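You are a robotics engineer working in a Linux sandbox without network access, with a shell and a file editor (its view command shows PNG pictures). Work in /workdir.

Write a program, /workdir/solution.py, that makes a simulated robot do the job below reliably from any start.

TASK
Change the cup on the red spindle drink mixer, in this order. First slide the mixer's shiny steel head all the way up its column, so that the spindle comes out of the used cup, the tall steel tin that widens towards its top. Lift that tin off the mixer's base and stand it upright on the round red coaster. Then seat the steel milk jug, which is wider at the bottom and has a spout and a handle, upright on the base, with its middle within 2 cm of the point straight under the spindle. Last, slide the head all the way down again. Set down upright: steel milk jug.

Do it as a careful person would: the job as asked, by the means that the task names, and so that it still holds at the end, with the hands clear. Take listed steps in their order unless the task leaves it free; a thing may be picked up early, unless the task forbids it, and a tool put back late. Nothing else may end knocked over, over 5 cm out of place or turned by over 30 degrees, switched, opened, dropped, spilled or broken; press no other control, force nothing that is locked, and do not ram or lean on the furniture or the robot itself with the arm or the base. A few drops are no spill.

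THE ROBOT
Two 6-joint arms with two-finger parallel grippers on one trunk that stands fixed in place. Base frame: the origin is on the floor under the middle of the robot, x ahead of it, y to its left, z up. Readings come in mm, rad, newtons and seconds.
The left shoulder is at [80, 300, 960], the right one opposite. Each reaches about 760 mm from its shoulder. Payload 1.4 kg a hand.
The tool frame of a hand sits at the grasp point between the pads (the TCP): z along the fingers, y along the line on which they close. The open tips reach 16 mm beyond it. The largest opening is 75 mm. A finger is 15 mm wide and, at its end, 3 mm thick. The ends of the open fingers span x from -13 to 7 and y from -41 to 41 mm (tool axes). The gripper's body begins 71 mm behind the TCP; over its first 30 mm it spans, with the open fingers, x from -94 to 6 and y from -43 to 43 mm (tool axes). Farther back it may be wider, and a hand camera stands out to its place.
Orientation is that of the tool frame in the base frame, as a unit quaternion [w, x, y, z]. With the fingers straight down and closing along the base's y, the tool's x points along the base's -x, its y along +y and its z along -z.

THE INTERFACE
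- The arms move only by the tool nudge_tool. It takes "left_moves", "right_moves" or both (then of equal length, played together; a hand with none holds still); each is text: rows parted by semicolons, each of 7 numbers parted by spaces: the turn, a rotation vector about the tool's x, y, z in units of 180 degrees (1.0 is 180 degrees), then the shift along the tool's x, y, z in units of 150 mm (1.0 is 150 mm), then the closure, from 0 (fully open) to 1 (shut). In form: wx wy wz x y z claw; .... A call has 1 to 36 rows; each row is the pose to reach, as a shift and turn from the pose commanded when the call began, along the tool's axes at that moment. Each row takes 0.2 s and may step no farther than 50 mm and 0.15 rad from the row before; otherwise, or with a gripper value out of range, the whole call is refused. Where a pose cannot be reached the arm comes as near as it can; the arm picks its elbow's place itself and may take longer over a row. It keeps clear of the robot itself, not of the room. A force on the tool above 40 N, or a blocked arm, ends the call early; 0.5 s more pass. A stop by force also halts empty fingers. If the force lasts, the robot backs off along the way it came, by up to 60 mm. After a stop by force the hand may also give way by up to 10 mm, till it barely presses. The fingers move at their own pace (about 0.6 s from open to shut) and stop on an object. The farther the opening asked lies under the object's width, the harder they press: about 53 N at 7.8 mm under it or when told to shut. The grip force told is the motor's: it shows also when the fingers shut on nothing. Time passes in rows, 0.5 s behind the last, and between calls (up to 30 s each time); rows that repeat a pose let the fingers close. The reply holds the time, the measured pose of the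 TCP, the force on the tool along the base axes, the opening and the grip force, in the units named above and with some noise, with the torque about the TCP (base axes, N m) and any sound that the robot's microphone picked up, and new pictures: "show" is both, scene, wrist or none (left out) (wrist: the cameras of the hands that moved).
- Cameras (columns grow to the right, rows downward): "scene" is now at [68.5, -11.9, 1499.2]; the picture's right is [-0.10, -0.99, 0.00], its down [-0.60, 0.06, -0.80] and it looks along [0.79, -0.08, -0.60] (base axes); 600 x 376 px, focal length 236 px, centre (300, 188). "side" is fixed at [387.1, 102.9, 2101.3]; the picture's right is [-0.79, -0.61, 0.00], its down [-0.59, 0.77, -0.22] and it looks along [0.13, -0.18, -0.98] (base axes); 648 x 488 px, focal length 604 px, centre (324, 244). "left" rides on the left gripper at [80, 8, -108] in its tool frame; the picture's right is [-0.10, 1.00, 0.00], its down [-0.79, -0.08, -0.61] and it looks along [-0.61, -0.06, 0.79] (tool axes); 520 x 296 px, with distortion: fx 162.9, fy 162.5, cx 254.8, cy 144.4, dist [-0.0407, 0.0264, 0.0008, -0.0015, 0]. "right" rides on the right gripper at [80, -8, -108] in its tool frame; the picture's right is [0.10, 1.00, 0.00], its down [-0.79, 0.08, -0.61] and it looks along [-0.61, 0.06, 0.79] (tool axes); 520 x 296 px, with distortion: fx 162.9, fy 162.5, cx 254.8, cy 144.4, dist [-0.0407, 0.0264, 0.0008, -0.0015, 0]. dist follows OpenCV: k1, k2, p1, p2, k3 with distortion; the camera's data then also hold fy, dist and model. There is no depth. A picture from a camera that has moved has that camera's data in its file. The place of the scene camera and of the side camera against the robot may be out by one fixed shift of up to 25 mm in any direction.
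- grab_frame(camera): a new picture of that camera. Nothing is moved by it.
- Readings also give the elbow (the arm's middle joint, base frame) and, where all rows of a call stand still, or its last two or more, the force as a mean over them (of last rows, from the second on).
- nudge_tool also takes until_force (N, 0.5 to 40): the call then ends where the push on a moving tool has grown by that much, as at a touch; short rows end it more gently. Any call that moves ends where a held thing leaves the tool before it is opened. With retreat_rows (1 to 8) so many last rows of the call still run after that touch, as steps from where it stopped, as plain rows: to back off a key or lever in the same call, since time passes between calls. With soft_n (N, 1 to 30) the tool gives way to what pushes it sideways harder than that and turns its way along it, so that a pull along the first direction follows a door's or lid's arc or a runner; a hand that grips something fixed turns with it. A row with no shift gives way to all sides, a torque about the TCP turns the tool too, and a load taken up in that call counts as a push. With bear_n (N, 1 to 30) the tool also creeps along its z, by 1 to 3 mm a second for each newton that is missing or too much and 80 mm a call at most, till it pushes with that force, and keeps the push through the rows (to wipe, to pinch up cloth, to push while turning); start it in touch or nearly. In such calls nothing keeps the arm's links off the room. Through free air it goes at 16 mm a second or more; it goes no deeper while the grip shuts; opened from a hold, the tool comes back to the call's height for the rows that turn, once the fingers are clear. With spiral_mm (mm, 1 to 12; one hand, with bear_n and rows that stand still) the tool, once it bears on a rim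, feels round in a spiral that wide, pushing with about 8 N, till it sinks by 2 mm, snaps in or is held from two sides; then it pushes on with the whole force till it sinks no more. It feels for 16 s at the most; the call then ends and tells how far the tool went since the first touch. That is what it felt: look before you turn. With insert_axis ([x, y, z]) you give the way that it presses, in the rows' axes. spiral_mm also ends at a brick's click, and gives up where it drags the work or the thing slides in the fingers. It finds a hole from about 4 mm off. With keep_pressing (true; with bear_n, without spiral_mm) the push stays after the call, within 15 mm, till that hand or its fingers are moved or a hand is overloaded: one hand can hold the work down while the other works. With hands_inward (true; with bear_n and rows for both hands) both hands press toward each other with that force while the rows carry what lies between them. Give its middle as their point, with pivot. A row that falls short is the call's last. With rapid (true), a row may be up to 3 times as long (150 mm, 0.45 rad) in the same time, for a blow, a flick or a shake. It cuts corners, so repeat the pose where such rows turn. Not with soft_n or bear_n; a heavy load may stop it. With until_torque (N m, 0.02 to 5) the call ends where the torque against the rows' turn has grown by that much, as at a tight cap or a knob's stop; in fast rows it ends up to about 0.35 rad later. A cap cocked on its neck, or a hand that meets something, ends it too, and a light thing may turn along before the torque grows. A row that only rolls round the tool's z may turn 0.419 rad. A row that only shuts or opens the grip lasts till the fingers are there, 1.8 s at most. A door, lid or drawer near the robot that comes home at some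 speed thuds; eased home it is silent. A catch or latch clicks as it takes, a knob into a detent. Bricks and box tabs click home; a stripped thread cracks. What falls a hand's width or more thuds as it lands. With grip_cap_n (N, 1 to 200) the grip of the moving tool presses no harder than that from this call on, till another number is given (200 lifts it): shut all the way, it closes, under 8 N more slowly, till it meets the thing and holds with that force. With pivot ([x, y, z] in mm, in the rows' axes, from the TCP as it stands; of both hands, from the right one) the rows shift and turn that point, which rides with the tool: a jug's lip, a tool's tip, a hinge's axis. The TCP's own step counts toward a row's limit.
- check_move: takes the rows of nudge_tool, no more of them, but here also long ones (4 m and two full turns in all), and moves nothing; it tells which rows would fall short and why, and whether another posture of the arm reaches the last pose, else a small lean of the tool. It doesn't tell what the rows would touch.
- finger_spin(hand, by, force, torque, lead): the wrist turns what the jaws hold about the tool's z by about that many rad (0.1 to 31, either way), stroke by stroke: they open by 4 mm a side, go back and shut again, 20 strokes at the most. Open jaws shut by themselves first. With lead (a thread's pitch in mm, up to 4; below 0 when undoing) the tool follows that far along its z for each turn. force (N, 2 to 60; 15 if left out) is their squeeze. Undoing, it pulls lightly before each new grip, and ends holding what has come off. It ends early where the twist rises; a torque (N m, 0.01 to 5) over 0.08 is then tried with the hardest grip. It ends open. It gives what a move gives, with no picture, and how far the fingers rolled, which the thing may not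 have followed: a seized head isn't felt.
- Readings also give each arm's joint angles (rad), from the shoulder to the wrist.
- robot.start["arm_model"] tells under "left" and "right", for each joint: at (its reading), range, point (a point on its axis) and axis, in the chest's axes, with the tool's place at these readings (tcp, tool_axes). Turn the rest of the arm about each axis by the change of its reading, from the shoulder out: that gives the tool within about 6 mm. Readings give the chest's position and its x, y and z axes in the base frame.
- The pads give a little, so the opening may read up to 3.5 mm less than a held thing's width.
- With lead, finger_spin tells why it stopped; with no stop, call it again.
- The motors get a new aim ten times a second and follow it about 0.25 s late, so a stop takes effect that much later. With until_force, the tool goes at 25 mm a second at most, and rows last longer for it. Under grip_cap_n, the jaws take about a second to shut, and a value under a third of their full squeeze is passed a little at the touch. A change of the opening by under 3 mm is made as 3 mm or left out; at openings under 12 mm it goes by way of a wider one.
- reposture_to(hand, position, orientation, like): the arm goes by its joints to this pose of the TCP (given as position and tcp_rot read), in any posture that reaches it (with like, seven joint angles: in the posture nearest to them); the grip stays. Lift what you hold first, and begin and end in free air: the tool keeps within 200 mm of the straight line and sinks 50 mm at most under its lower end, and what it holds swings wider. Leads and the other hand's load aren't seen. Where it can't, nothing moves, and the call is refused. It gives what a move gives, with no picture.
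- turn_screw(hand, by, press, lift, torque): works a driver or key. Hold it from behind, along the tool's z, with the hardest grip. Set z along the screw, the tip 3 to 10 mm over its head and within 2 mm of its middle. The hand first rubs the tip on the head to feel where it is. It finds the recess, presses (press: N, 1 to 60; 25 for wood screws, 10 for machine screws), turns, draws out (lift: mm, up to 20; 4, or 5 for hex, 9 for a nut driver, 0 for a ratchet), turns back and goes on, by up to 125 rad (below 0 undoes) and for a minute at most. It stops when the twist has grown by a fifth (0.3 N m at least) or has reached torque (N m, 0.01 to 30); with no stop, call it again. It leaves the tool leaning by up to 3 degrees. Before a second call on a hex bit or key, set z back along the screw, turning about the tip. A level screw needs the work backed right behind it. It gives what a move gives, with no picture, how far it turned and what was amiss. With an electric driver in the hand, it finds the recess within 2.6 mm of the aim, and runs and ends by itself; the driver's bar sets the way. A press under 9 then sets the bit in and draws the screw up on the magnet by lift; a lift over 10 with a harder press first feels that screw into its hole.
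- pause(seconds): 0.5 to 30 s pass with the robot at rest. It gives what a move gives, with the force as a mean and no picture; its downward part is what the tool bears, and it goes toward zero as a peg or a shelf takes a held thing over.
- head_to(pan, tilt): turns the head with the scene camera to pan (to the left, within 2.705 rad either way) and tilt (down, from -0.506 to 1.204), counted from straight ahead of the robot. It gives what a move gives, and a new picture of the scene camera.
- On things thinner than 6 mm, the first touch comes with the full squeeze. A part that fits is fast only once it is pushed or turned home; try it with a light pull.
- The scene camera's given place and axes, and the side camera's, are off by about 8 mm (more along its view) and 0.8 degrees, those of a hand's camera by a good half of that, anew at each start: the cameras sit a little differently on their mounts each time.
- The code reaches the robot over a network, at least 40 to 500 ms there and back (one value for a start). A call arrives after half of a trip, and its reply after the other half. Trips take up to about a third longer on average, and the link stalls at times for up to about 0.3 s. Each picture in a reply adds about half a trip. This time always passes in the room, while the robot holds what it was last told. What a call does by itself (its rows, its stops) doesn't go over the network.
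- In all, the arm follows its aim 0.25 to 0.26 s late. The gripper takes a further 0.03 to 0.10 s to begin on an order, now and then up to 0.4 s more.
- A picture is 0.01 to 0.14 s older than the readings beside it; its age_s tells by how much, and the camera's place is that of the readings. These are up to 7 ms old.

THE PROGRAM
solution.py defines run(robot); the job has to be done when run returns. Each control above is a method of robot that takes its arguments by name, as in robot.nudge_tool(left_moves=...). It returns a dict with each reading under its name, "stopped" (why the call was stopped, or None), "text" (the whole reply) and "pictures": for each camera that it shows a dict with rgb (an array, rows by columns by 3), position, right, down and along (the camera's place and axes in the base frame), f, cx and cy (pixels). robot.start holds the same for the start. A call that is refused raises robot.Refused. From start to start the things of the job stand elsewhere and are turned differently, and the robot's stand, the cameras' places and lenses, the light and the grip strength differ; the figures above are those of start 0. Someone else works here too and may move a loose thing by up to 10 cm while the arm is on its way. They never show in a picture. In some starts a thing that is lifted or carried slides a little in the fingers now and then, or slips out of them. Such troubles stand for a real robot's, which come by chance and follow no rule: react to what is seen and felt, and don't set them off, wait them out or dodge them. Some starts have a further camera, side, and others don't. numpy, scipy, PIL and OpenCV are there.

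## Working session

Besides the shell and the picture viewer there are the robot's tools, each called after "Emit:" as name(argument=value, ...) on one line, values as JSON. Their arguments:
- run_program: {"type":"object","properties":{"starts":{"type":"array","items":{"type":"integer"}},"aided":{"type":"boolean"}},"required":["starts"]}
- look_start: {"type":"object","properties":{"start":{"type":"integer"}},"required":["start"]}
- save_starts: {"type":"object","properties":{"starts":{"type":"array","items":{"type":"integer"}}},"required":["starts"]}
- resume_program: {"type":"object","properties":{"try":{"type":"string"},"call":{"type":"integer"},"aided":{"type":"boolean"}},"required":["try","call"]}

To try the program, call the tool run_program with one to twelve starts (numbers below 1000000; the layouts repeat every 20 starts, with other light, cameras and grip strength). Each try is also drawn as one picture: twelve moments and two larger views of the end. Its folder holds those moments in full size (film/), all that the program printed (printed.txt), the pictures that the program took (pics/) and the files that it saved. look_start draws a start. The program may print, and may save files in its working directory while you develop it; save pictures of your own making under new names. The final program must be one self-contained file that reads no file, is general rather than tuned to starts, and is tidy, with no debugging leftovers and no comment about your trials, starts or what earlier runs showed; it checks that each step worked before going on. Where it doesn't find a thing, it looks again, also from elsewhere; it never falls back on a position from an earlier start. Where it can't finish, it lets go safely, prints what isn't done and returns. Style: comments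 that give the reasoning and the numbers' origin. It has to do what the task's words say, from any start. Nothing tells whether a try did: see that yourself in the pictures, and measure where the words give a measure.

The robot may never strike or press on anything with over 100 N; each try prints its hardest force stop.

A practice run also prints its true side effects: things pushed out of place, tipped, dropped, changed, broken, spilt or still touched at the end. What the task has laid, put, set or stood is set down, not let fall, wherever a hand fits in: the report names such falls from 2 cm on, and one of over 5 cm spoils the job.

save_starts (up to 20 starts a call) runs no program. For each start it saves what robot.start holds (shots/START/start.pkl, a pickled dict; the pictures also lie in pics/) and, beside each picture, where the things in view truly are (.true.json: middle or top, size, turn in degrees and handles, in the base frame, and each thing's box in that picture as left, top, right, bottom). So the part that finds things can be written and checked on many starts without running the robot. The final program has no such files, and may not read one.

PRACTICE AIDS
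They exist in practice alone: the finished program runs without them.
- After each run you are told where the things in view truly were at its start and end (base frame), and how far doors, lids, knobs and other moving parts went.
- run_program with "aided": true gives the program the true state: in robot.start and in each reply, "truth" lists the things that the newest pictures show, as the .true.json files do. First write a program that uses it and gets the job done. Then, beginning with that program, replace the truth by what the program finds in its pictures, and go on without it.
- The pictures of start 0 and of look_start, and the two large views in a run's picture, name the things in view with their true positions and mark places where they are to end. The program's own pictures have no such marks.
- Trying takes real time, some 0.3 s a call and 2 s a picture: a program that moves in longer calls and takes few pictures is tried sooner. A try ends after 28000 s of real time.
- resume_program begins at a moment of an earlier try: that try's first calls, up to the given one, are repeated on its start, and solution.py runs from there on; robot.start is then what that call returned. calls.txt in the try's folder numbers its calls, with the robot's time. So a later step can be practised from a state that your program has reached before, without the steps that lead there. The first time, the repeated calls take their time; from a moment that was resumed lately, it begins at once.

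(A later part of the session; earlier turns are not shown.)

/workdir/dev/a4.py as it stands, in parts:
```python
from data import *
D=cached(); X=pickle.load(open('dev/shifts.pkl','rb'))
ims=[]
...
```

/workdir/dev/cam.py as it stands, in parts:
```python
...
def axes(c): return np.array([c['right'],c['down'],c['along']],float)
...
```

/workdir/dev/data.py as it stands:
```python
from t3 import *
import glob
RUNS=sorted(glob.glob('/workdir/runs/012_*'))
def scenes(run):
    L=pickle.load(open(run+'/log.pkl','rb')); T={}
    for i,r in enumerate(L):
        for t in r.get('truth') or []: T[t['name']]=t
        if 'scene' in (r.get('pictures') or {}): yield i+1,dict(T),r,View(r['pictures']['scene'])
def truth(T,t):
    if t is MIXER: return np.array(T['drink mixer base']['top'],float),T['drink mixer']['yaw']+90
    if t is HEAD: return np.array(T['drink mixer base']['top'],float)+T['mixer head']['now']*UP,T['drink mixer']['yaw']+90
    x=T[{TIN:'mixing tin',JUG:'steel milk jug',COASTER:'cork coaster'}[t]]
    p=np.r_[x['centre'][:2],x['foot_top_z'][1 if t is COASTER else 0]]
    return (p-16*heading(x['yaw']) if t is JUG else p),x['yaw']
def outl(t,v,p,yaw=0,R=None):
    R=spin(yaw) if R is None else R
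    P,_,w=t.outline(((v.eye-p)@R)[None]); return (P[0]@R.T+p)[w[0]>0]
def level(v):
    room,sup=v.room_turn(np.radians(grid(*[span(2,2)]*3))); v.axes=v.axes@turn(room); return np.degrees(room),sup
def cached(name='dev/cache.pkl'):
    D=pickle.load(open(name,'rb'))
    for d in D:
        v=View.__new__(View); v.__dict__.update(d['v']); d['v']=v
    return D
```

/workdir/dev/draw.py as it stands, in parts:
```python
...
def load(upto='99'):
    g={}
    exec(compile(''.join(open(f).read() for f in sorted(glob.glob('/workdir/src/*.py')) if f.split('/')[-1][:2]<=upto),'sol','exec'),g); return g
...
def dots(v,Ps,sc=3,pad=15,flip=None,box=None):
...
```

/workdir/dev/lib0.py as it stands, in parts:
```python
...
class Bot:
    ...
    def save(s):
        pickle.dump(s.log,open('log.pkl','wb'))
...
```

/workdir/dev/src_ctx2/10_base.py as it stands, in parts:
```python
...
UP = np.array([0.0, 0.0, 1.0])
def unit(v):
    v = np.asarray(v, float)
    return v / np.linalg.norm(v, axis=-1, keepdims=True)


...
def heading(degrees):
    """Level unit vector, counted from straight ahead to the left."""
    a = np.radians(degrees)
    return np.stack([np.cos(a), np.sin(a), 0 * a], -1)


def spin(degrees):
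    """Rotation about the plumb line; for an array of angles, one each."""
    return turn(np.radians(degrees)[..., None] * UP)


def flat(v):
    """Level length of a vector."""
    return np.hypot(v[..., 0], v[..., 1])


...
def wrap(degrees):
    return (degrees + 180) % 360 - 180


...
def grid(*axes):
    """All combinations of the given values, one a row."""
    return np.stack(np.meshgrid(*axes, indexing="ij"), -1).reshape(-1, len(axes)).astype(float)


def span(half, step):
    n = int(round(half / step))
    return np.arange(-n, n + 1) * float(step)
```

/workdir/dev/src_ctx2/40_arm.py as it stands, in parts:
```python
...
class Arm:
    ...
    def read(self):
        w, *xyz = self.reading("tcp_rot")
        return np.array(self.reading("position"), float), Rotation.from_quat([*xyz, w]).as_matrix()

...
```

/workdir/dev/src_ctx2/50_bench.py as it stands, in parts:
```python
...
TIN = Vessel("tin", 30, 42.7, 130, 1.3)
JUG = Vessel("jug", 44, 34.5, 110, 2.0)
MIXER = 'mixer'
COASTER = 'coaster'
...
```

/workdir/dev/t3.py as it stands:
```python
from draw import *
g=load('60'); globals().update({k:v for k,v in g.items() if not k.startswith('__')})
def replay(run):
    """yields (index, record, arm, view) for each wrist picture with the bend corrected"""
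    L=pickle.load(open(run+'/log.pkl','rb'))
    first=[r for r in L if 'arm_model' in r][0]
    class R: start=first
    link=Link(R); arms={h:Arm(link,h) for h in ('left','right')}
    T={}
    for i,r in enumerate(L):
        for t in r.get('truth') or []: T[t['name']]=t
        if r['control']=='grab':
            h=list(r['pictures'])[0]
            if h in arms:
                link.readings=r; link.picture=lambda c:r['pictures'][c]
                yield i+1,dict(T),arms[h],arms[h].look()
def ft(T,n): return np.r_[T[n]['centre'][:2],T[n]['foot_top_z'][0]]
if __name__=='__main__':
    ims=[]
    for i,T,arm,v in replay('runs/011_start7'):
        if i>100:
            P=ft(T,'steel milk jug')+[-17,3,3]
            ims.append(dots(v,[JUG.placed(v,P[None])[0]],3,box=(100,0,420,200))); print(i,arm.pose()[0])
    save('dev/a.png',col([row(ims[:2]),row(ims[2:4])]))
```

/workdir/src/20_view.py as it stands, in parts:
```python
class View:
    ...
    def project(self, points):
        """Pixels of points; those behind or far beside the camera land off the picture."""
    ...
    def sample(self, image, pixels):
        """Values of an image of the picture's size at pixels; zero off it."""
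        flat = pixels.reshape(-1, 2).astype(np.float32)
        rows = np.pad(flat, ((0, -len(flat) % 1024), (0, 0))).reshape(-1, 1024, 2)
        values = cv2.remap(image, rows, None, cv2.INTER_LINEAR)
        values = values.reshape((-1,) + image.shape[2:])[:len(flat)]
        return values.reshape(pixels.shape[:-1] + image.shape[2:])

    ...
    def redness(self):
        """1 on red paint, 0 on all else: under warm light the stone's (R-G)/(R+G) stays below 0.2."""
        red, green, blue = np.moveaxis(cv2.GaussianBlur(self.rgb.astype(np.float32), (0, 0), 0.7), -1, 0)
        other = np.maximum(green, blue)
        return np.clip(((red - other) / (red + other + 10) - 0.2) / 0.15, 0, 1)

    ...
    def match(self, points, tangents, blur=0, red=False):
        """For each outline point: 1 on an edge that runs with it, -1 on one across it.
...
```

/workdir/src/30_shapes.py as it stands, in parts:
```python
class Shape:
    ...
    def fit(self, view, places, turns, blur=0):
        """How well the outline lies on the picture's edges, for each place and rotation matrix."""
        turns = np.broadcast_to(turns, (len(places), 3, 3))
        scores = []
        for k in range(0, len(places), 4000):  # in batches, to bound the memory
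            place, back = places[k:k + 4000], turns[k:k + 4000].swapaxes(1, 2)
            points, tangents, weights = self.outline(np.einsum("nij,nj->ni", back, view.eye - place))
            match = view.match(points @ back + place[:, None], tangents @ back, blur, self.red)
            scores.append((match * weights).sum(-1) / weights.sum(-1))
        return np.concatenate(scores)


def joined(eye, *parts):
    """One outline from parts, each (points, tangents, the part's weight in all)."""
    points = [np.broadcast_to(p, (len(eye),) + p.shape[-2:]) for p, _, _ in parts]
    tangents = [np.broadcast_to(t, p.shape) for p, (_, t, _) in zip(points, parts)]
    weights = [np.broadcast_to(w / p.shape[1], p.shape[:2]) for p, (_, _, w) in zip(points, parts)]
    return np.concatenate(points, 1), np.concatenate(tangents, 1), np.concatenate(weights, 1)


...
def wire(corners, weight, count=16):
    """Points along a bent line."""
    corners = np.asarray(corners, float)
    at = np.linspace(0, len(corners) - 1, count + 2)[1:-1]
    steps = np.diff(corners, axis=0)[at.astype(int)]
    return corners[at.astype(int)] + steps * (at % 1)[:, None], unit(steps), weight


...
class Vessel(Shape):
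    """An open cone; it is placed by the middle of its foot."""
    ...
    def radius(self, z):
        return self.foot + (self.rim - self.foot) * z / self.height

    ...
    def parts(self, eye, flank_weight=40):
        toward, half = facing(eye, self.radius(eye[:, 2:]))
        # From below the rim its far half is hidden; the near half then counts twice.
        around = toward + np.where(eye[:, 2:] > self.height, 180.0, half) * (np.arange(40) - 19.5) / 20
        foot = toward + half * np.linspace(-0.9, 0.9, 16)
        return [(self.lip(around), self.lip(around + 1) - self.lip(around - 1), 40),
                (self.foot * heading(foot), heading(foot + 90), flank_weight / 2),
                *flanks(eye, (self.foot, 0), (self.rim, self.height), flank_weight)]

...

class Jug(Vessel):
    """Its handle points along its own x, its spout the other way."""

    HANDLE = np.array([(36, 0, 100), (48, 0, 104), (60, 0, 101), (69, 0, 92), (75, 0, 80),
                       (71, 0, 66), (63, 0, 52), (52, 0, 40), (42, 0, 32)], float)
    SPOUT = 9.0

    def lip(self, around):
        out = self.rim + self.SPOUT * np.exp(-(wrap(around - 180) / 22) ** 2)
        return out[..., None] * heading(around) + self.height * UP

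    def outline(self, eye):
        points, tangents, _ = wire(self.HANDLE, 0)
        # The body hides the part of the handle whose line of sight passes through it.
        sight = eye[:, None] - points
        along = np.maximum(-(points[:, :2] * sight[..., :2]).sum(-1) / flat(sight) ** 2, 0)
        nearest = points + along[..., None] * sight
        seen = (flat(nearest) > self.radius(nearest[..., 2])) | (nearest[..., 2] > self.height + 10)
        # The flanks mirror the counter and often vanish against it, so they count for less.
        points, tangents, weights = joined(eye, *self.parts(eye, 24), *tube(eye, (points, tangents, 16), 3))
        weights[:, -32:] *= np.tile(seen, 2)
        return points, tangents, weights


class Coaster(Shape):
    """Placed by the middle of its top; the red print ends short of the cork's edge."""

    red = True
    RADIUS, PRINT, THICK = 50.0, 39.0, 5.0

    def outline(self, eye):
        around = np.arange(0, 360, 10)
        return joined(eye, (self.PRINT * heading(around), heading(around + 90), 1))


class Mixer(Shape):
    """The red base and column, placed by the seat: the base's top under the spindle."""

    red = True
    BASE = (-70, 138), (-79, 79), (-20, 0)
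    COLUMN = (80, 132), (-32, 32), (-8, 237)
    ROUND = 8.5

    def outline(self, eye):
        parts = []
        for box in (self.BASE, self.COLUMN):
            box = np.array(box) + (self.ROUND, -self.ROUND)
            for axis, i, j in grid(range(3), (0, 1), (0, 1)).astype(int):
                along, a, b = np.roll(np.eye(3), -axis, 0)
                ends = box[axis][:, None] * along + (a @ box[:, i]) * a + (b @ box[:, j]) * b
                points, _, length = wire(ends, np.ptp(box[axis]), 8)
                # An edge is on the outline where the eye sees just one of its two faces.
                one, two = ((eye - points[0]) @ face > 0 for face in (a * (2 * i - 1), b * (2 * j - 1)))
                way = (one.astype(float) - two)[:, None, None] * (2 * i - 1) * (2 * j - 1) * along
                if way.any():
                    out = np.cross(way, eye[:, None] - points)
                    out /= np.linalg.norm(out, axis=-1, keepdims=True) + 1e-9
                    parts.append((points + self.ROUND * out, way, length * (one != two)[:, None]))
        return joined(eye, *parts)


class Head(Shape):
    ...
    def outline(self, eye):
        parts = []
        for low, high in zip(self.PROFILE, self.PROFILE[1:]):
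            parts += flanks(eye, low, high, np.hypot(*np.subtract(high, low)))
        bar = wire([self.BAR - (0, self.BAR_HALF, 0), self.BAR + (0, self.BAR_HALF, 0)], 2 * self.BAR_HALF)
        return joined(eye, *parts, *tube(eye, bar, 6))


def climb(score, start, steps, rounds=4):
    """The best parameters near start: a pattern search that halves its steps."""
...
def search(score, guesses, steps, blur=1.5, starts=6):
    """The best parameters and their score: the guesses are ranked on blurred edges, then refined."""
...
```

View /workdir/dev/a.png

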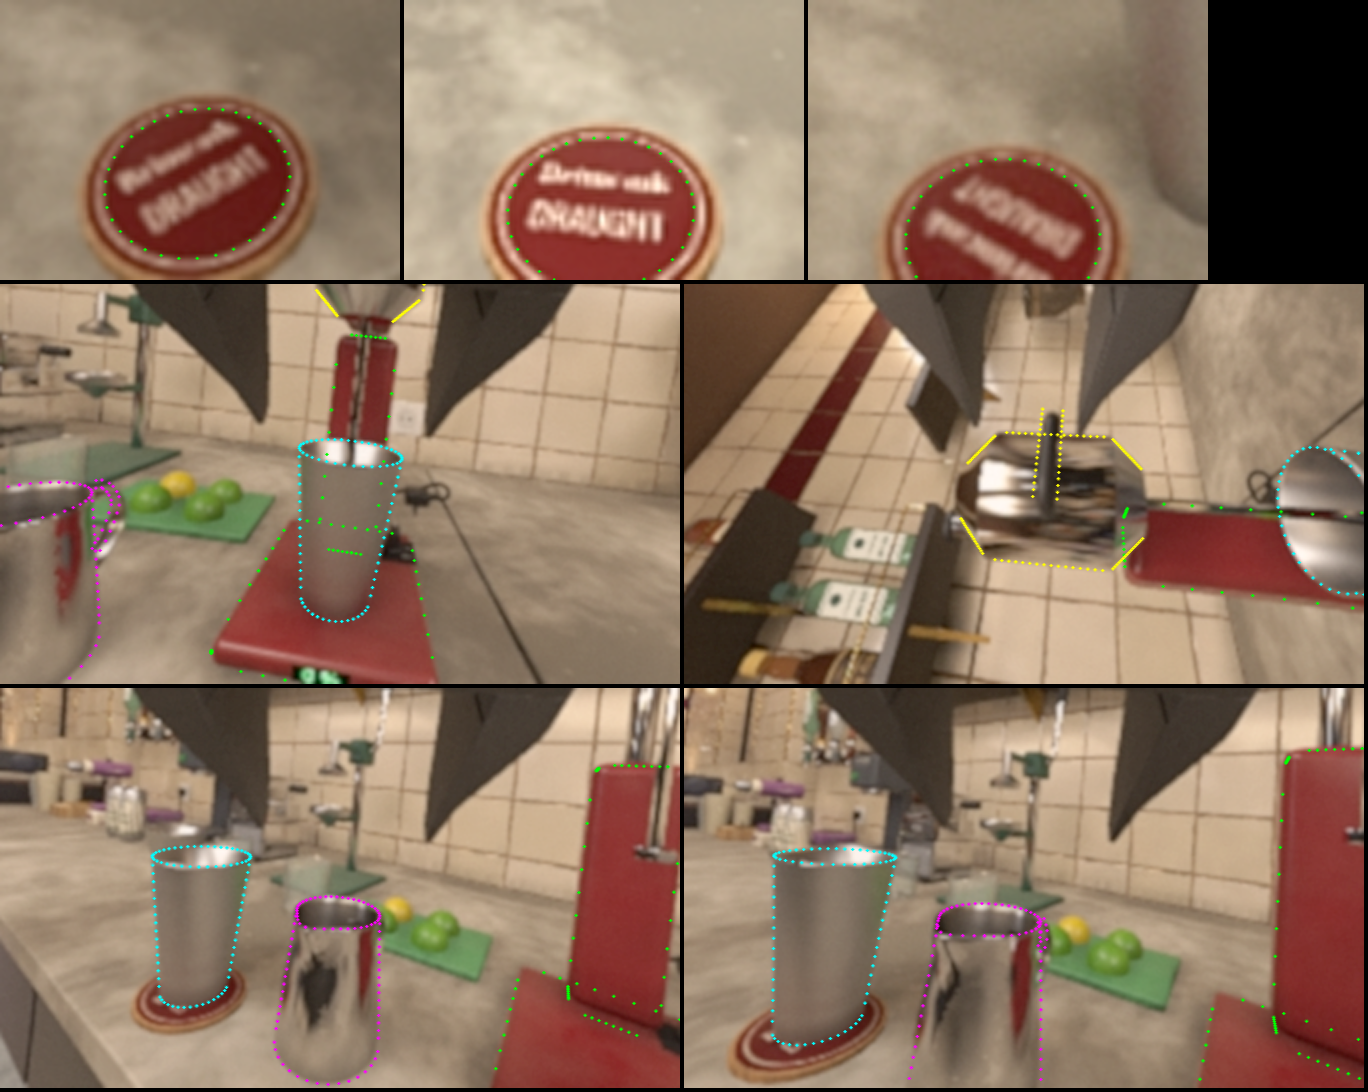

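```bash
cd /workdir; python3 - <<'E'
s=open('src/30_shapes.py').read()
old=s[s.index('class Coaster'):s.index('class Mixer')]
new='''class Coaster(Shape):
    """Placed by the middle of its top. A light ring parts its red into a disc and a border."""

    red = True
    RADIUS, DISC, THICK = 50.0, 39.5, 5.0

    def outline(self, eye):
        around = np.arange(0, 360, 10)
        return joined(eye, *[(r * heading(around), heading(around + 90), 1) for r in (self.DISC, self.RADIUS - 1)])


'''
open('src/30_shapes.py','w').write(s.replace(old,new))
E
cat > dev/a5.py <<'E'
from data import *
import time
D=[d for d in cached() if d['cam']=='scene']; X=pickle.load(open('dev/shifts.pkl','rb'))
BODY=Vessel('b',43.5,34,110,0)
seen=set()
for d in D:
    v=d['v']; T=d['T']; key=(d['run'],tuple(T['mixing tin']['centre']),tuple(T['steel milk jug']['centre']))
    if key in seen or (d['run'],d['i']) not in X or abs(v.axes[2,1])>0.1: continue
    seen.add(key); t0=time.time()
    red=cv2.blur(v.redness(),(3,3))
    G=grid(np.arange(400,950,10),span(600,10),[920],span(60,15))
    probes=np.array([(-55,-55,0),(-55,55,0),(20,-65,0),(20,65,0),(80,0,150),(80,0,200)])
    ok=v.sample(red,v.project(G[:,None,:3]+probes@spin(G[:,3]).swapaxes(1,2))).mean(1)>0.45
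    m,s=search(lambda x,b:MIXER.fit(v,x[:,:3],spin(x[:,3]),b),G[ok],(4,4,4,2),blur=2)
    sh=m[:3]-truth(T,MIXER)[0]; out=['mix',ok.sum(),sh-X[(d['run'],d['i'])],'%.1f %.2f %.1fs'%(m[3],s,time.time()-t0)]
    z=m[2]-20; sh=X[(d['run'],d['i'])]
    def ground(G):
        r=G-m[:3]; return np.c_[G[:,:2],z+20*((r[:,0]>-70)&(r[:,0]<60)&(abs(r[:,1])<79))+5*(flat(G-c)<45)]
    G=grid(np.arange(400,900,6),span(600,6),[z+5]); ok=v.sample(red,v.project(G[:,None]+33*heading(np.arange(0,360,45)))).mean(1)>0.25
    f=lambda x,b:COASTER.fit(v,x,np.eye(3),b); c,s=search(f,G[ok],(2,2,0)); G=G[ok]; _,s2=search(f,G[flat(G-c)>40],(2,2,0))
    out+=['| co',(c-truth(T,COASTER)[0]-sh)[:2],'%.2f/%.2f'%(s,s2)]
    for t,sp in ((TIN,TIN),(JUG,BODY)):
        G=ground(grid(np.arange(420,860,6),span(500,6),[z])); f=lambda x,b:sp.fit(v,x,np.eye(3),b)
        p,s=search(f,G,(2,2,0)); _,s2=search(f,G[flat(G-p)>30],(2,2,0)); out+=['|',t.name,(p-truth(T,t)[0]-sh)[:2],'%.2f/%.2f'%(s,s2)]
    f=lambda x,b:JUG.fit(v,x[:,:3],spin(x[:,3]),b); G=np.r_[p,0]+grid(span(3,3),span(3,3),[0],np.arange(0,360,6))
    j,s=search(f,G,(2,2,0,4),blur=0.7); _,s2=search(f,G[abs(wrap(G[:,3]-j[3]))>40],(2,2,0,0),blur=0.7)
    print(d['run'],d['i'],*out,'yaw %.0f %.2f/%.2f'%(wrap(j[3]-truth(T,JUG)[1]),s,s2)); v._fields={}
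E
python3 dev/a5.py
```

```text
20 7 mix 747 [-0.5 -0.2 -0.8] -0.5 0.49 0.7s | co [1.5 0.8] 0.50/0.27 | tin [ 4.  -1.2] 0.47/0.28 | jug [-2.  -0.2] 0.47/0.25 yaw -172 0.49/0.43
20 59 mix 1468 [-4.2  0.5  2.8] -0.5 0.54 0.7s | co [-2.8 -1.5] 0.47/0.21 | tin [-1.8  0.5] 0.51/0.24 | jug [-4.8 -1.5] 0.47/0.26 yaw -172 0.48/0.43
21 7 mix 759 [ 1.5  0.2 -1.8] 0.0 0.47 0.6s | co [2.5 0.2] 0.54/0.29 | tin [ 6.  -1.2] 0.46/0.32 | jug [-1.5 -0.8] 0.46/0.28 yaw -174 0.48/0.42
21 64 mix 2302 [-1.8  0.  -0.2] -0.5 0.56 0.7s | co [-0.2 -0.5] 0.53/0.26 | tin [4.8 0.5] 0.36/0.23 | jug [-0.8 -0.5] 0.44/0.30 yaw -174 0.46/0.39
21 103 mix 2285 [-0.5  0.2  0.2] 0.0 0.56 0.6s | co [ -33.5 -473.8] 0.26/0.33 | tin [9.5 3.2] 0.37/0.25 | jug [-2.5 -0.8] 0.47/0.30 yaw -174 0.48/0.43
21 167 mix 735 [-1.   0.   0.5] -0.5 0.46 0.4s | co [ -30.5 -474.5] 0.30/0.30 | tin [9.  3.5] 0.35/0.29 | jug [-0.3  0.9] 0.44/0.29 yaw -167 0.42/0.42
22 29 mix 1067 [ 9.  -0.5 -2. ] 0.5 0.45 0.5s | co [2.  0.5] 0.51/0.24 | tin [ 4.  -2.5] 0.44/0.31 | jug [-0.5  0. ] 0.53/0.24 yaw -17 0.46/0.44
22 69 mix 2310 [-2.2  0.   1.2] 0.0 0.54 0.8s | co [ 102.2 -292. ] 0.21/0.21 | tin [5.2 2. ] 0.43/0.31 | jug [-2.2  0. ] 0.50/0.26 yaw -17 0.43/0.41
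22 134 mix 792 [13.8 -2.5 -8.8] 0.5 0.42 0.5s | co [ 110.2 -294. ] 0.27/0.25 | tin [13.2  5. ] 0.35/0.28 | jug [ 7.7 -2.8] 0.38/0.29 yaw -1 0.36/0.36
23 7 mix 934 [ 1.5  0.  -0.5] 0.5 0.47 0.6s | co [0.5 0. ] 0.52/0.28 | tin [ 3.5 -1. ] 0.47/0.27 | jug [-1.5 -1. ] 0.46/0.24 yaw -3 0.41/0.40
23 64 mix 2522 [-1.2  0.2  1.5] 0.0 0.54 0.9s | co [-1.8 -1.2] 0.52/0.24 | tin [0.8 0.2] 0.58/0.27 | jug [-4.2 -0.2] 0.47/0.25 yaw 172 0.42/0.41
23 104 mix 2531 [-1.2  1.5  1.5] 0.0 0.57 0.8s | co [ 102.8 -536.5] 0.25/0.33 | tin [5.2 2.5] 0.51/0.27 | jug [-3.8  0. ] 0.46/0.25 yaw -3 0.40/0.40
23 165 mix 924 [-2.   1.2  2.8] 0.0 0.48 0.6s | co [ 108.5 -450.8] 0.31/0.29 | tin [4.  2.2] 0.51/0.24 | jug [-3.   2.2] 0.39/0.27 yaw -124 0.39/0.37
24 30 mix 758 [ 11.8  -5.2 -13.5] -1.5 0.39 0.5s | co [11.8  6.8] 0.43/0.26 | tin [21.8 -8.8] 0.39/0.32 | jug [8.2 1.8] 0.44/0.22 yaw -170 0.43/0.39
25 30 mix 989 [-2.   1.   1.2] 0.0 0.45 0.5s | co [-1.  -0.5] 0.50/0.26 | tin [ 0.5 -0.5] 0.47/0.25 | jug [-2.   0.5] 0.52/0.24 yaw -4 0.46/0.44
25 101 mix 2277 [-1.5  0.2  1. ] 0.0 0.51 0.7s | co [ 105.5 -427.2] 0.23/0.34 | tin [5.5 2.8] 0.45/0.26 | jug [-1.5  0.2] 0.54/0.28 yaw -4 0.47/0.45
25 146 mix 915 [-1.8  0.5  1. ] 0.0 0.47 0.5s | co [  96.2 -425. ] 0.28/0.27 | tin [5.2 3. ] 0.45/0.29 | jug [-7.3  2.3] 0.40/0.30 yaw -9 0.38/0.36
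26 7 mix 731 [ 5.8 -2.  -4. ] 0.5 0.45 0.6s | co [3.2 2. ] 0.51/0.27 | tin [ 9.8 -4. ] 0.45/0.29 | jug [ 2.2 -1. ] 0.55/0.29 yaw 9 0.50/0.48
26 60 mix 1174 [ 0.5 -0.8  0.2] 0.5 0.47 0.8s | co [-1.  -0.8] 0.49/0.20 | tin [ 1.5 -0.8] 0.50/0.23 | jug [-2.  -1.2] 0.53/0.27 yaw -7 0.48/0.47
26 134 mix 2252 [ 0.5 -0.2  0. ] 0.0 0.53 0.7s | co [  88.  -467.8] 0.24/0.23 | tin [6.  4.2] 0.50/0.25 | jug [-2.  -0.8] 0.55/0.27 yaw -7 0.50/0.48
26 172 mix 959 [16.  -2.8 -6.5] 0.0 0.46 0.5s | co [  87.5 -468.2] 0.28/0.27 | tin [12.5  7.8] 0.44/0.29 | jug [ 5.1 -2. ] 0.41/0.25 yaw -123 0.39/0.38
28 7 mix 667 [-1.2 -0.8  1.8] -0.5 0.49 0.6s | co [-1.8 -1.2] 0.49/0.25 | tin [ 0.8 -0.2] 0.49/0.26 | jug [-2.2 -0.2] 0.49/0.24 yaw -3 0.42/0.41
28 74 mix 2278 [-0.8  0.   0.8] -0.5 0.60 0.7s | co [-0.8 -0.5] 0.50/0.21 | tin [0.8 0. ] 0.47/0.28 | jug [-1.2  0.5] 0.49/0.28 yaw -154 0.41/0.40
28 108 mix 2274 [-0.5 -0.2  1. ] -0.5 0.60 0.7s | co [ 0.  -0.2] 0.32/0.21 | tin [ 0.5 -0.2] 0.48/0.28 | jug [-1.5  0.2] 0.50/0.28 yaw -3 0.42/0.41
28 170 mix 695 [ 0.  -0.5  0.8] -0.5 0.51 0.5s | co [  22.5 -392.5] 0.27/0.25 | tin [6. 3.] 0.44/0.23 | jug [0.  1.1] 0.45/0.26 yaw -110 0.40/0.39
30 29 mix 1321 [-3.   1.   3.8] 0.5 0.50 0.6s | co [-4.5 -2. ] 0.45/0.25 | tin [-1.5  1. ] 0.50/0.33 | jug [-4.  -0.5] 0.41/0.28 yaw -7 0.38/0.38
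30 98 mix 2662 [-2.5  0.   2.5] 0.5 0.58 0.8s | co [  67.  -573.5] 0.23/0.22 | tin [4.  1.5] 0.51/0.22 | jug [-3. -1.] 0.41/0.25 yaw -7 0.38/0.38
30 141 mix 1300 [-2.2  0.   2. ] 0.5 0.53 0.6s | co [  67.8 -488. ] 0.29/0.24 | tin [4.8 2. ] 0.52/0.27 | jug [-1.3  0.8] 0.42/0.31 yaw -6 0.40/0.39
31 7 mix 922 [ 2.  -0.2 -1.5] 0.5 0.48 0.5s | co [0.5 0.2] 0.54/0.31 | tin [ 5.  -1.2] 0.44/0.44 | jug [-2.5 -0.2] 0.50/0.30 yaw 171 0.51/0.44
34 7 mix 814 [1.2 0.  0.2] 0.0 0.45 0.6s | co [0.2 0. ] 0.47/0.27 | tin [ 2.8 -1. ] 0.47/0.24 | jug [-2.8 -0.5] 0.50/0.23 yaw -172 0.48/0.45
36 7 mix 906 [-2.2  0.5  1.8] 0.5 0.47 0.6s | co [-1.8  0. ] 0.52/0.32 | tin [ 0.8 -0.5] 0.43/0.28 | jug [-2.8  0. ] 0.53/0.27 yaw -6 0.47/0.47
36 64 mix 2405 [-0.2 -0.2 -0.8] 0.0 0.59 0.9s | co [-0.2  0.2] 0.53/0.26 | tin [1.8 1.2] 0.51/0.26 | jug [-1.2 -0.8] 0.51/0.26 yaw -174 0.45/0.43
36 98 mix 2408 [0.  0.  0.2] 0.0 0.59 0.9s | co [ 106.5 -525. ] 0.26/0.26 | tin [6.5 3.5] 0.49/0.28 | jug [-1.5 -0.5] 0.54/0.24 yaw -174 0.47/0.47
36 166 mix 881 [ 6.  -2.8 -5.8] 0.5 0.48 0.6s | co [ 112.5 -442.2] 0.33/0.33 | tin [14.5  7.2] 0.44/0.25 | jug [ 6.8 -2.3] 0.43/0.25 yaw -110 0.43/0.41
```

```bash
cd /workdir; cat > dev/a4.py <<'E'
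from data import *
D=cached(); X=pickle.load(open('dev/shifts.pkl','rb'))
ims=[];im2=[]
def crop(v,p,y,half,sc,draw):
    c=v.project(p+[0,0,65]).astype(int); H,W=v.rgb.shape[:2]; l,t=np.clip(c-half,0,[W-2*half,H-2*half])
    return dots(v,[outl(JUG,v,p,y)[:: 1 if draw else 999]],sc,box=(l,t,l+2*half,t+2*half))
for d in D:
    k=(d['run'],d['i'])
    if k in X:
        p,y=truth(d['T'],JUG); p=p+X[k]; v=d['v']
        if k in (('20',7),('36',64),('23',165),('28',170)) or (d['cam']=='scene' and k in (('22',134),)): ims.append(crop(v,p,y,33,4,0)); im2.append(crop(v,p,y,33,4,1))
im3=[];im4=[]
for d in D:
    k=(d['run'],d['i'])
    if k in X and k in (('22',27),('22',71),('22',73),('22',107),('22',132)):
        p,y=truth(d['T'],JUG); p=p+X[k]; v=d['v']; im3.append(crop(v,p,y,66,2,0)); im4.append(crop(v,p,y,66,2,1))
save('dev/a.png',col([row(ims),row(im2),row(im3),row(im4)]))
E
python3 dev/a4.py
```

```text
(no output)
```

View /workdir/dev/a.png

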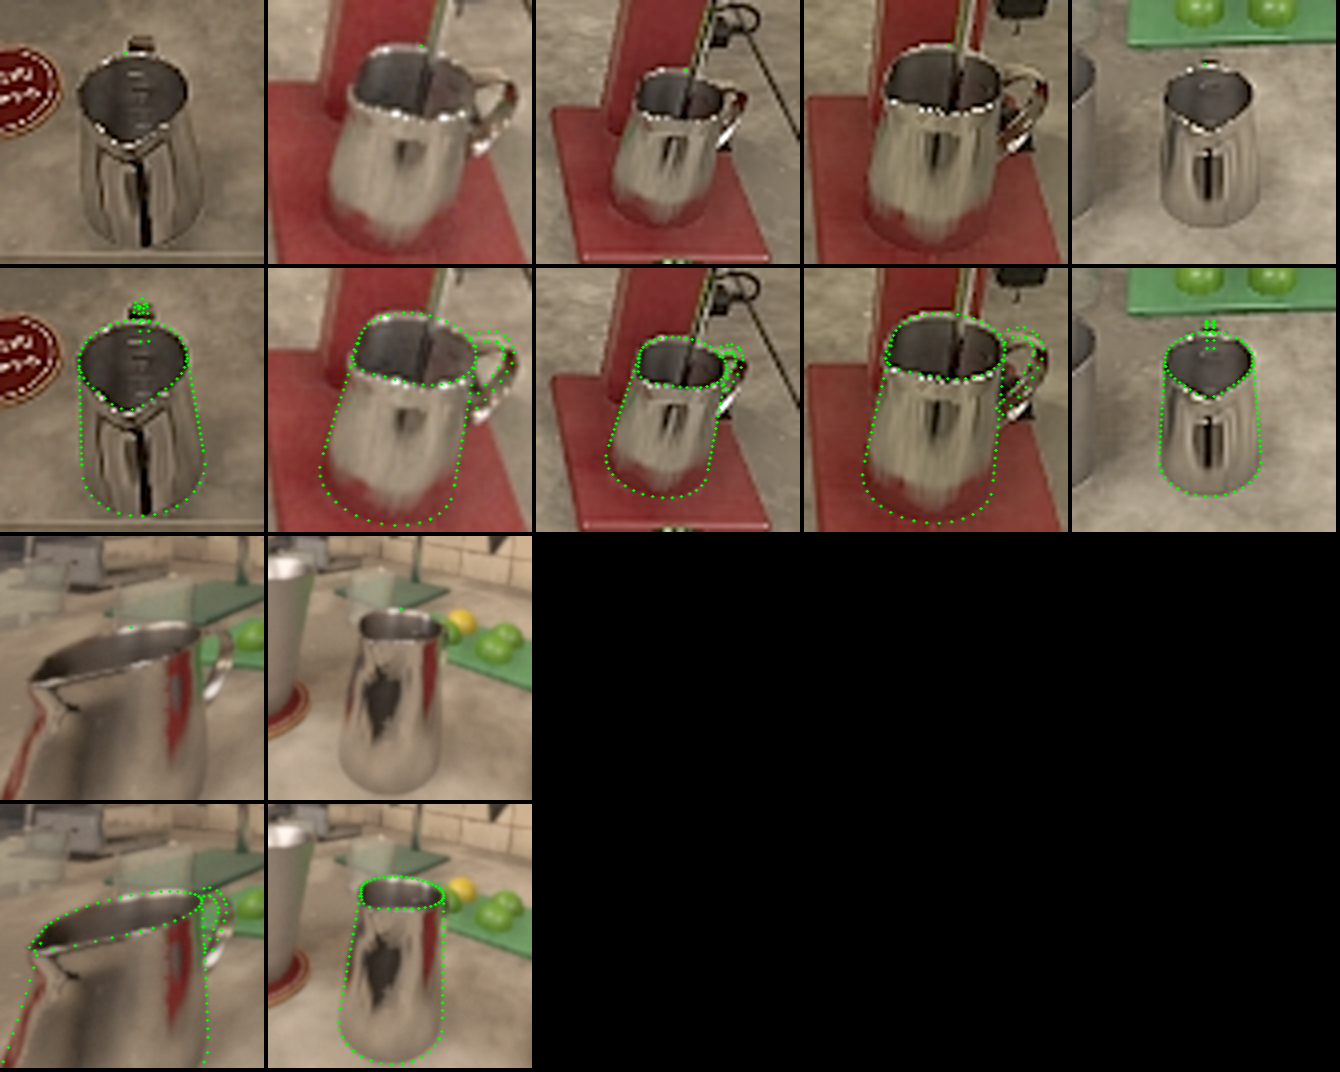

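```bash
cd /workdir; python3 - <<'E'
s=open('src/30_shapes.py').read()
old=s[s.index('class Jug'):s.index('class Coaster')]
new='''class Jug(Vessel):
    """Its handle, a bent strap, points along its own x; its spout the other way."""

    HANDLE = np.array([(37, 0, 90), (52, 0, 95), (66, 0, 88), (74, 0, 72), (68, 0, 52), (55, 0, 36), (43, 0, 28)], float)
    STRAP, SPOUT, SPOUT_ARC = 7.0, 11.0, 45.0

    def lip(self, around):
        out = self.rim + self.SPOUT * np.maximum(1 - np.abs(wrap(around - 180)) / self.SPOUT_ARC, 0) ** 2
        return out[..., None] * heading(around) + self.height * UP

    def outline(self, eye):
        points, tangents, _ = wire(self.HANDLE, 0)
        points = np.vstack([points + (0, self.STRAP, 0), points - (0, self.STRAP, 0)])
        # The handle counts only against the background: before the body, mirror images mimic it.
        sight = eye[:, None] - points
        clear = np.ones(sight.shape[:2], bool)
        along = -(points[:, :2] * sight[..., :2]).sum(-1) / flat(sight) ** 2
        low, high = ((z - points[:, 2]) / (sight[..., 2] + 1e-6) for z in (0, self.height))
        nearest = points + np.clip(along, np.minimum(low, high), np.maximum(low, high))[..., None] * sight
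        clear = flat(nearest) > self.radius(nearest[..., 2]) + 2
        # The flanks mirror the counter and often vanish against it, so they count for less.
        return joined(eye, *self.parts(eye, 24), (points, np.tile(tangents, (2, 1)), 20 * clear))


'''
new=new.replace("        clear = np.ones(sight.shape[:2], bool)\n","")
open('src/30_shapes.py','w').write(s.replace(old,new))
E
cat > dev/calib2.py <<'E'
from data import *
X=pickle.load(open('dev/shifts.pkl','rb'))
D=[d for d in cached() if not d['held'] and (d['run'],d['i']) in X]
def sc(d,x): p,y=truth(d['T'],JUG); return JUG.fit(d['v'],p+x,spin(y))
E_=[]
for d in D:
    d['x'],s=climb(lambda x:sc(d,x),X[d['run'],d['i']],(1,1,1),2)
    if s>0.27: E_.append(d)
D=E_; print(len(D))
def arr(a,idx): return (lambda:a[idx]),(lambda x:a.__setitem__(idx,x))
def att(o,n): return (lambda:getattr(o,n)),(lambda x:setattr(o,n,x))
P={n:att(JUG,n) for n in ('STRAP','SPOUT','SPOUT_ARC','rim','foot')}
for i in range(7): P['r%d'%i]=arr(JUG.HANDLE,(i,0)); P['z%d'%i]=arr(JUG.HANDLE,(i,2))
def tot(d):
    p,y=truth(d['T'],JUG); R=spin(y); p=p+d['x']; v=d['v']; Q,t,w=JUG.outline(((v.eye-p)@R)[None]); return ((v.match(Q@R.T+p,t@R.T)-0.1)*w).sum()
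for it in range(4):
    for n,(get,put) in P.items():
        x0=get(); vals=[]; xs=x0+(np.array([0,-4,-2,-1,1,2,4]) if it<3 else np.array([0,-1,-.5,.5,1]))*(3 if n=='SPOUT_ARC' else .5 if n in('rim','foot') else 1)
        for x in xs: put(x); vals.append(sum(tot(d) for d in D))
        put(xs[np.argmax(vals)])
    for d in D: d['x'],s=climb(lambda x:sc(d,x),d['x'],(1,1,1),2)
    print('%.1f'%(max(vals)/len(D)),{n:float(g()) for n,(g,_) in P.items()},flush=True)
E
time python3 dev/calib2.py
```

```text
125
26.3 {'STRAP': 11.0, 'SPOUT': 10.0, 'SPOUT_ARC': 48.0, 'rim': 34.0, 'foot': 43.5, 'r0': 33.0, 'z0': 94.0, 'r1': 56.0, 'z1': 96.0, 'r2': 70.0, 'z2': 84.0, 'r3': 75.0, 'z3': 74.0, 'r4': 66.0, 'z4': 48.0, 'r5': 57.0, 'z5': 38.0, 'r6': 39.0, 'z6': 28.0}
26.6 {'STRAP': 11.0, 'SPOUT': 10.0, 'SPOUT_ARC': 48.0, 'rim': 34.0, 'foot': 43.5, 'r0': 31.0, 'z0': 96.0, 'r1': 56.0, 'z1': 96.0, 'r2': 71.0, 'z2': 83.0, 'r3': 75.0, 'z3': 75.0, 'r4': 67.0, 'z4': 46.0, 'r5': 58.0, 'z5': 39.0, 'r6': 35.0, 'z6': 24.0}
26.7 {'STRAP': 11.0, 'SPOUT': 10.0, 'SPOUT_ARC': 48.0, 'rim': 34.0, 'foot': 43.5, 'r0': 29.0, 'z0': 98.0, 'r1': 56.0, 'z1': 96.0, 'r2': 72.0, 'z2': 83.0, 'r3': 75.0, 'z3': 74.0, 'r4': 66.0, 'z4': 46.0, 'r5': 60.0, 'z5': 40.0, 'r6': 31.0, 'z6': 22.0}
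26.8 {'STRAP': 10.5, 'SPOUT': 9.5, 'SPOUT_ARC': 48.0, 'rim': 34.0, 'foot': 43.5, 'r0': 29.5, 'z0': 98.0, 'r1': 56.5, 'z1': 96.0, 'r2': 72.0, 'z2': 83.0, 'r3': 75.5, 'z3': 74.5, 'r4': 66.5, 'z4': 45.0, 'r5': 60.5, 'z5': 40.0, 'r6': 30.0, 'z6': 21.0}
real	0m59.064s
user	0m57.965s
sys	0m1.252s
```

```bash
cd /workdir; python3 - <<'E'
s=open('src/30_shapes.py').read()
s=s.replace("[(37, 0, 90), (52, 0, 95), (66, 0, 88), (74, 0, 72), (68, 0, 52), (55, 0, 36), (43, 0, 28)], float)","[(37, 0, 97), (56, 0, 96), (71, 0, 84), (75, 0, 72), (67, 0, 47), (57, 0, 38), (43, 0, 29)])").replace("7.0, 11.0, 45.0","10.0, 10.0, 48.0")
s=s.replace('''        """How well the outline lies on the picture's edges, for each place and rotation matrix."""''','''        """How well the outline lies on the picture's edges, for each place and rotation matrix.

        A whole outline weighs about 100. Chance edges give up to 0.1, so that is taken off.
        """''')
s=s.replace("scores.append((match * weights).sum(-1) / weights.sum(-1))","scores.append(((match - 0.1) * weights).sum(-1) / 100)")
s=s.replace("*self.parts(eye, 24), (points, np.tile(tangents, (2, 1)), 20 * clear))","*self.parts(eye, 28), (points, np.tile(tangents, (2, 1)), 25 * clear))").replace("self.lip(around - 1), 40),","self.lip(around - 1), 100 - 1.5 * flank_weight),")
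s=s.replace("heading(around + 90), 1) for r in","heading(around + 90), 50) for r in").replace("np.ptp(box[axis]), 8)","np.ptp(box[axis]) / 13, 8)").replace("np.hypot(*np.subtract(high, low)))","np.hypot(*np.subtract(high, low)) / 2)").replace("2 * self.BAR_HALF)","30)")
open('src/30_shapes.py','w').write(s)
E
cat > dev/a6.py <<'E'
from data import *
D=cached(); X=pickle.load(open('dev/shifts.pkl','rb'))
seen=set(); R=[]
for d in D:
    k=(d['run'],d['i']); v=d['v']; T=d['T']; p,y=truth(T,JUG)
    if d['cam']=='scene' and k in X and (d['run'],tuple(p)) not in seen:
        seen.add((d['run'],tuple(p)))
        f=lambda x,b:JUG.fit(v,x[:,:3],spin(x[:,3]),b); G=np.r_[p+X[k],0]+grid(span(3,3),span(3,3),[0],np.arange(0,360,6))
        j,s=search(f,G,(2,2,0,4),blur=0.7); _,s2=search(f,G[abs(wrap(G[:,3]-j[3]))>40],(2,2,0,0),blur=0.7)
        R.append('%s: y%d err %.0f %.2f/%.2f'%(d['run'],y,wrap(j[3]-y),s,s2))
print('; '.join(R))
ref={}
for d in D:
    k=(d['run'],d['i']); v=d['v']; T=d['T']; p,y=truth(T,JUG)
    if d['cam']!='right' or d['held']: continue
    if k in X: ref[d['run']]=X[k]
    rel=d['tcp'][0]-p-ref[d['run']]; h=unit(d['tcp'][1][:,2]*[1,1,0]); 
    if abs(np.cross(h,rel)[2])<50 and flat(rel)<230 and rel[2]<230 and y==0:
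        q=p+ref[d['run']]
        f=lambda x,b:JUG.fit(v,x[:,:3],spin(x[:,3]),b); G=np.r_[q,0]+grid(span(24,4),span(24,4),span(15,5),[0])
        j,s=search(f,G,(2,2,2,4)); e=j[:3]-q
        print(*k,'ref' if k in X else '   ','range %.0f'%flat(v.eye-q),'err fwd %.1f side %.1f z %.1f yaw %.0f  %.2f'%(e@h,np.cross(h,e)[2],e[2],j[3],s))
E
python3 dev/a6.py
```

```text
20: y0 err 2 0.48/0.40; 21: y0 err -13 0.40/0.36; 21: y-55 err -1 0.39/0.33; 22: y0 err 3 0.45/0.40; 22: y-68 err 8 0.32/0.25; 23: y0 err 9 0.42/0.41; 23: y-58 err -1 0.33/0.31; 24: y0 err 17 0.37/0.32; 25: y0 err -10 0.42/0.39; 25: y-47 err -1 0.32/0.29; 26: y0 err -2 0.47/0.42; 26: y-53 err 0 0.36/0.30; 28: y0 err 4 0.40/0.36; 28: y-64 err -2 0.36/0.32; 30: y0 err -2 0.38/0.35; 30: y-47 err -2 0.34/0.32; 31: y0 err -6 0.38/0.35; 34: y0 err -5 0.43/0.40; 36: y0 err 6 0.44/0.40; 36: y-65 err -3 0.37/0.33Traceback (most recent call last):
  File "/workdir/dev/a6.py", line 17, in <module>
    rel=d['tcp'][0]-p-ref[d['run']]; h=unit(d['tcp'][1][:,2]*[1,1,0]);
                      ~~~^^^^^^^^^^
KeyError: '21'
```

```bash
cd /workdir; sed -i "s/    if k in X: ref\[d\['run'\]\]=X\[k\]/    if k in X: ref[d['run']]=X[k]\n    if d['run'] not in ref: continue/; s/^print('; '.join(R))//" dev/a6.py; python3 dev/a6.py
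```

```text
21 107 ref range 277 err fwd 0.0 side 0.0 z 0.0 yaw -2  0.32
21 109 ref range 223 err fwd 46.6 side 15.9 z -18.0 yaw -3  0.29
21 112 ref range 179 err fwd 32.2 side 3.9 z 1.0 yaw 5  0.32
22 73 ref range 265 err fwd 1.8 side 1.3 z -1.0 yaw -2  0.50
22 75 ref range 226 err fwd 1.0 side 1.7 z -0.5 yaw -2  0.33
22 78 ref range 186 err fwd 26.5 side 13.8 z -1.5 yaw 2  0.34
23 108 ref range 292 err fwd 0.5 side 2.0 z -0.5 yaw -1  0.34
23 110 ref range 229 err fwd 31.0 side 11.4 z -12.0 yaw 2  0.32
23 113 ref range 186 err fwd 20.6 side 11.2 z 0.5 yaw 3  0.29
25 106 ref range 269 err fwd -0.4 side 0.2 z 0.0 yaw -1  0.39
25 108 ref range 230 err fwd 35.8 side 12.8 z -13.5 yaw 0  0.30
25 111 ref range 187 err fwd 25.1 side 12.1 z -2.5 yaw 1  0.30
26 139 ref range 271 err fwd 0.7 side 0.2 z 0.0 yaw -1  0.45
26 141 ref range 224 err fwd 0.2 side 0.4 z 0.0 yaw -1  0.31
26 144 ref range 187 err fwd 24.9 side 10.2 z 1.0 yaw 6  0.34
28 112 ref range 278 err fwd 0.9 side 0.6 z -0.5 yaw -1  0.47
28 114 ref range 212 err fwd -0.6 side 0.9 z 0.0 yaw -1  0.33
28 117 ref range 164 err fwd 19.3 side 15.2 z -0.5 yaw 5  0.25
30 103 ref range 271 err fwd 0.1 side 1.1 z 0.0 yaw -2  0.43
30 105 ref range 225 err fwd -0.4 side 0.3 z 0.0 yaw -2  0.33
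30 107 ref range 183 err fwd 11.8 side 6.2 z 1.5 yaw -6  0.27
36 102 ref range 275 err fwd 1.2 side 1.1 z 0.0 yaw -2  0.42
36 104 ref range 229 err fwd 30.8 side 10.9 z -12.0 yaw 0  0.30
36 106 ref range 184 err fwd 26.0 side 11.7 z 2.5 yaw 4  0.23
```

```bash
cd /workdir; cat > dev/a4.py <<'E'
from data import *
D=cached(); X=pickle.load(open('dev/shifts.pkl','rb'))
ims=[];im2=[]
for d in D:
    k=(d['run'],d['i'])
    if k in (('22',78),('25',111),('28',117),('25',108)):
        p,y=truth(d['T'],JUG); p=p+X[k]; v=d['v']; c=v.project(p+[0,0,65]).astype(int); l=c[0]-56
        im=dots(v,[p[None]],3,box=(l,0,l+112,140)); ims.append(im)
        im2.append(dots(v,[outl(JUG,v,p,y)],3,box=(l,0,l+112,140)))
save('dev/a.png',col([row(ims),row(im2)]))
E
python3 dev/a4.py
```

```text
(no output)
```

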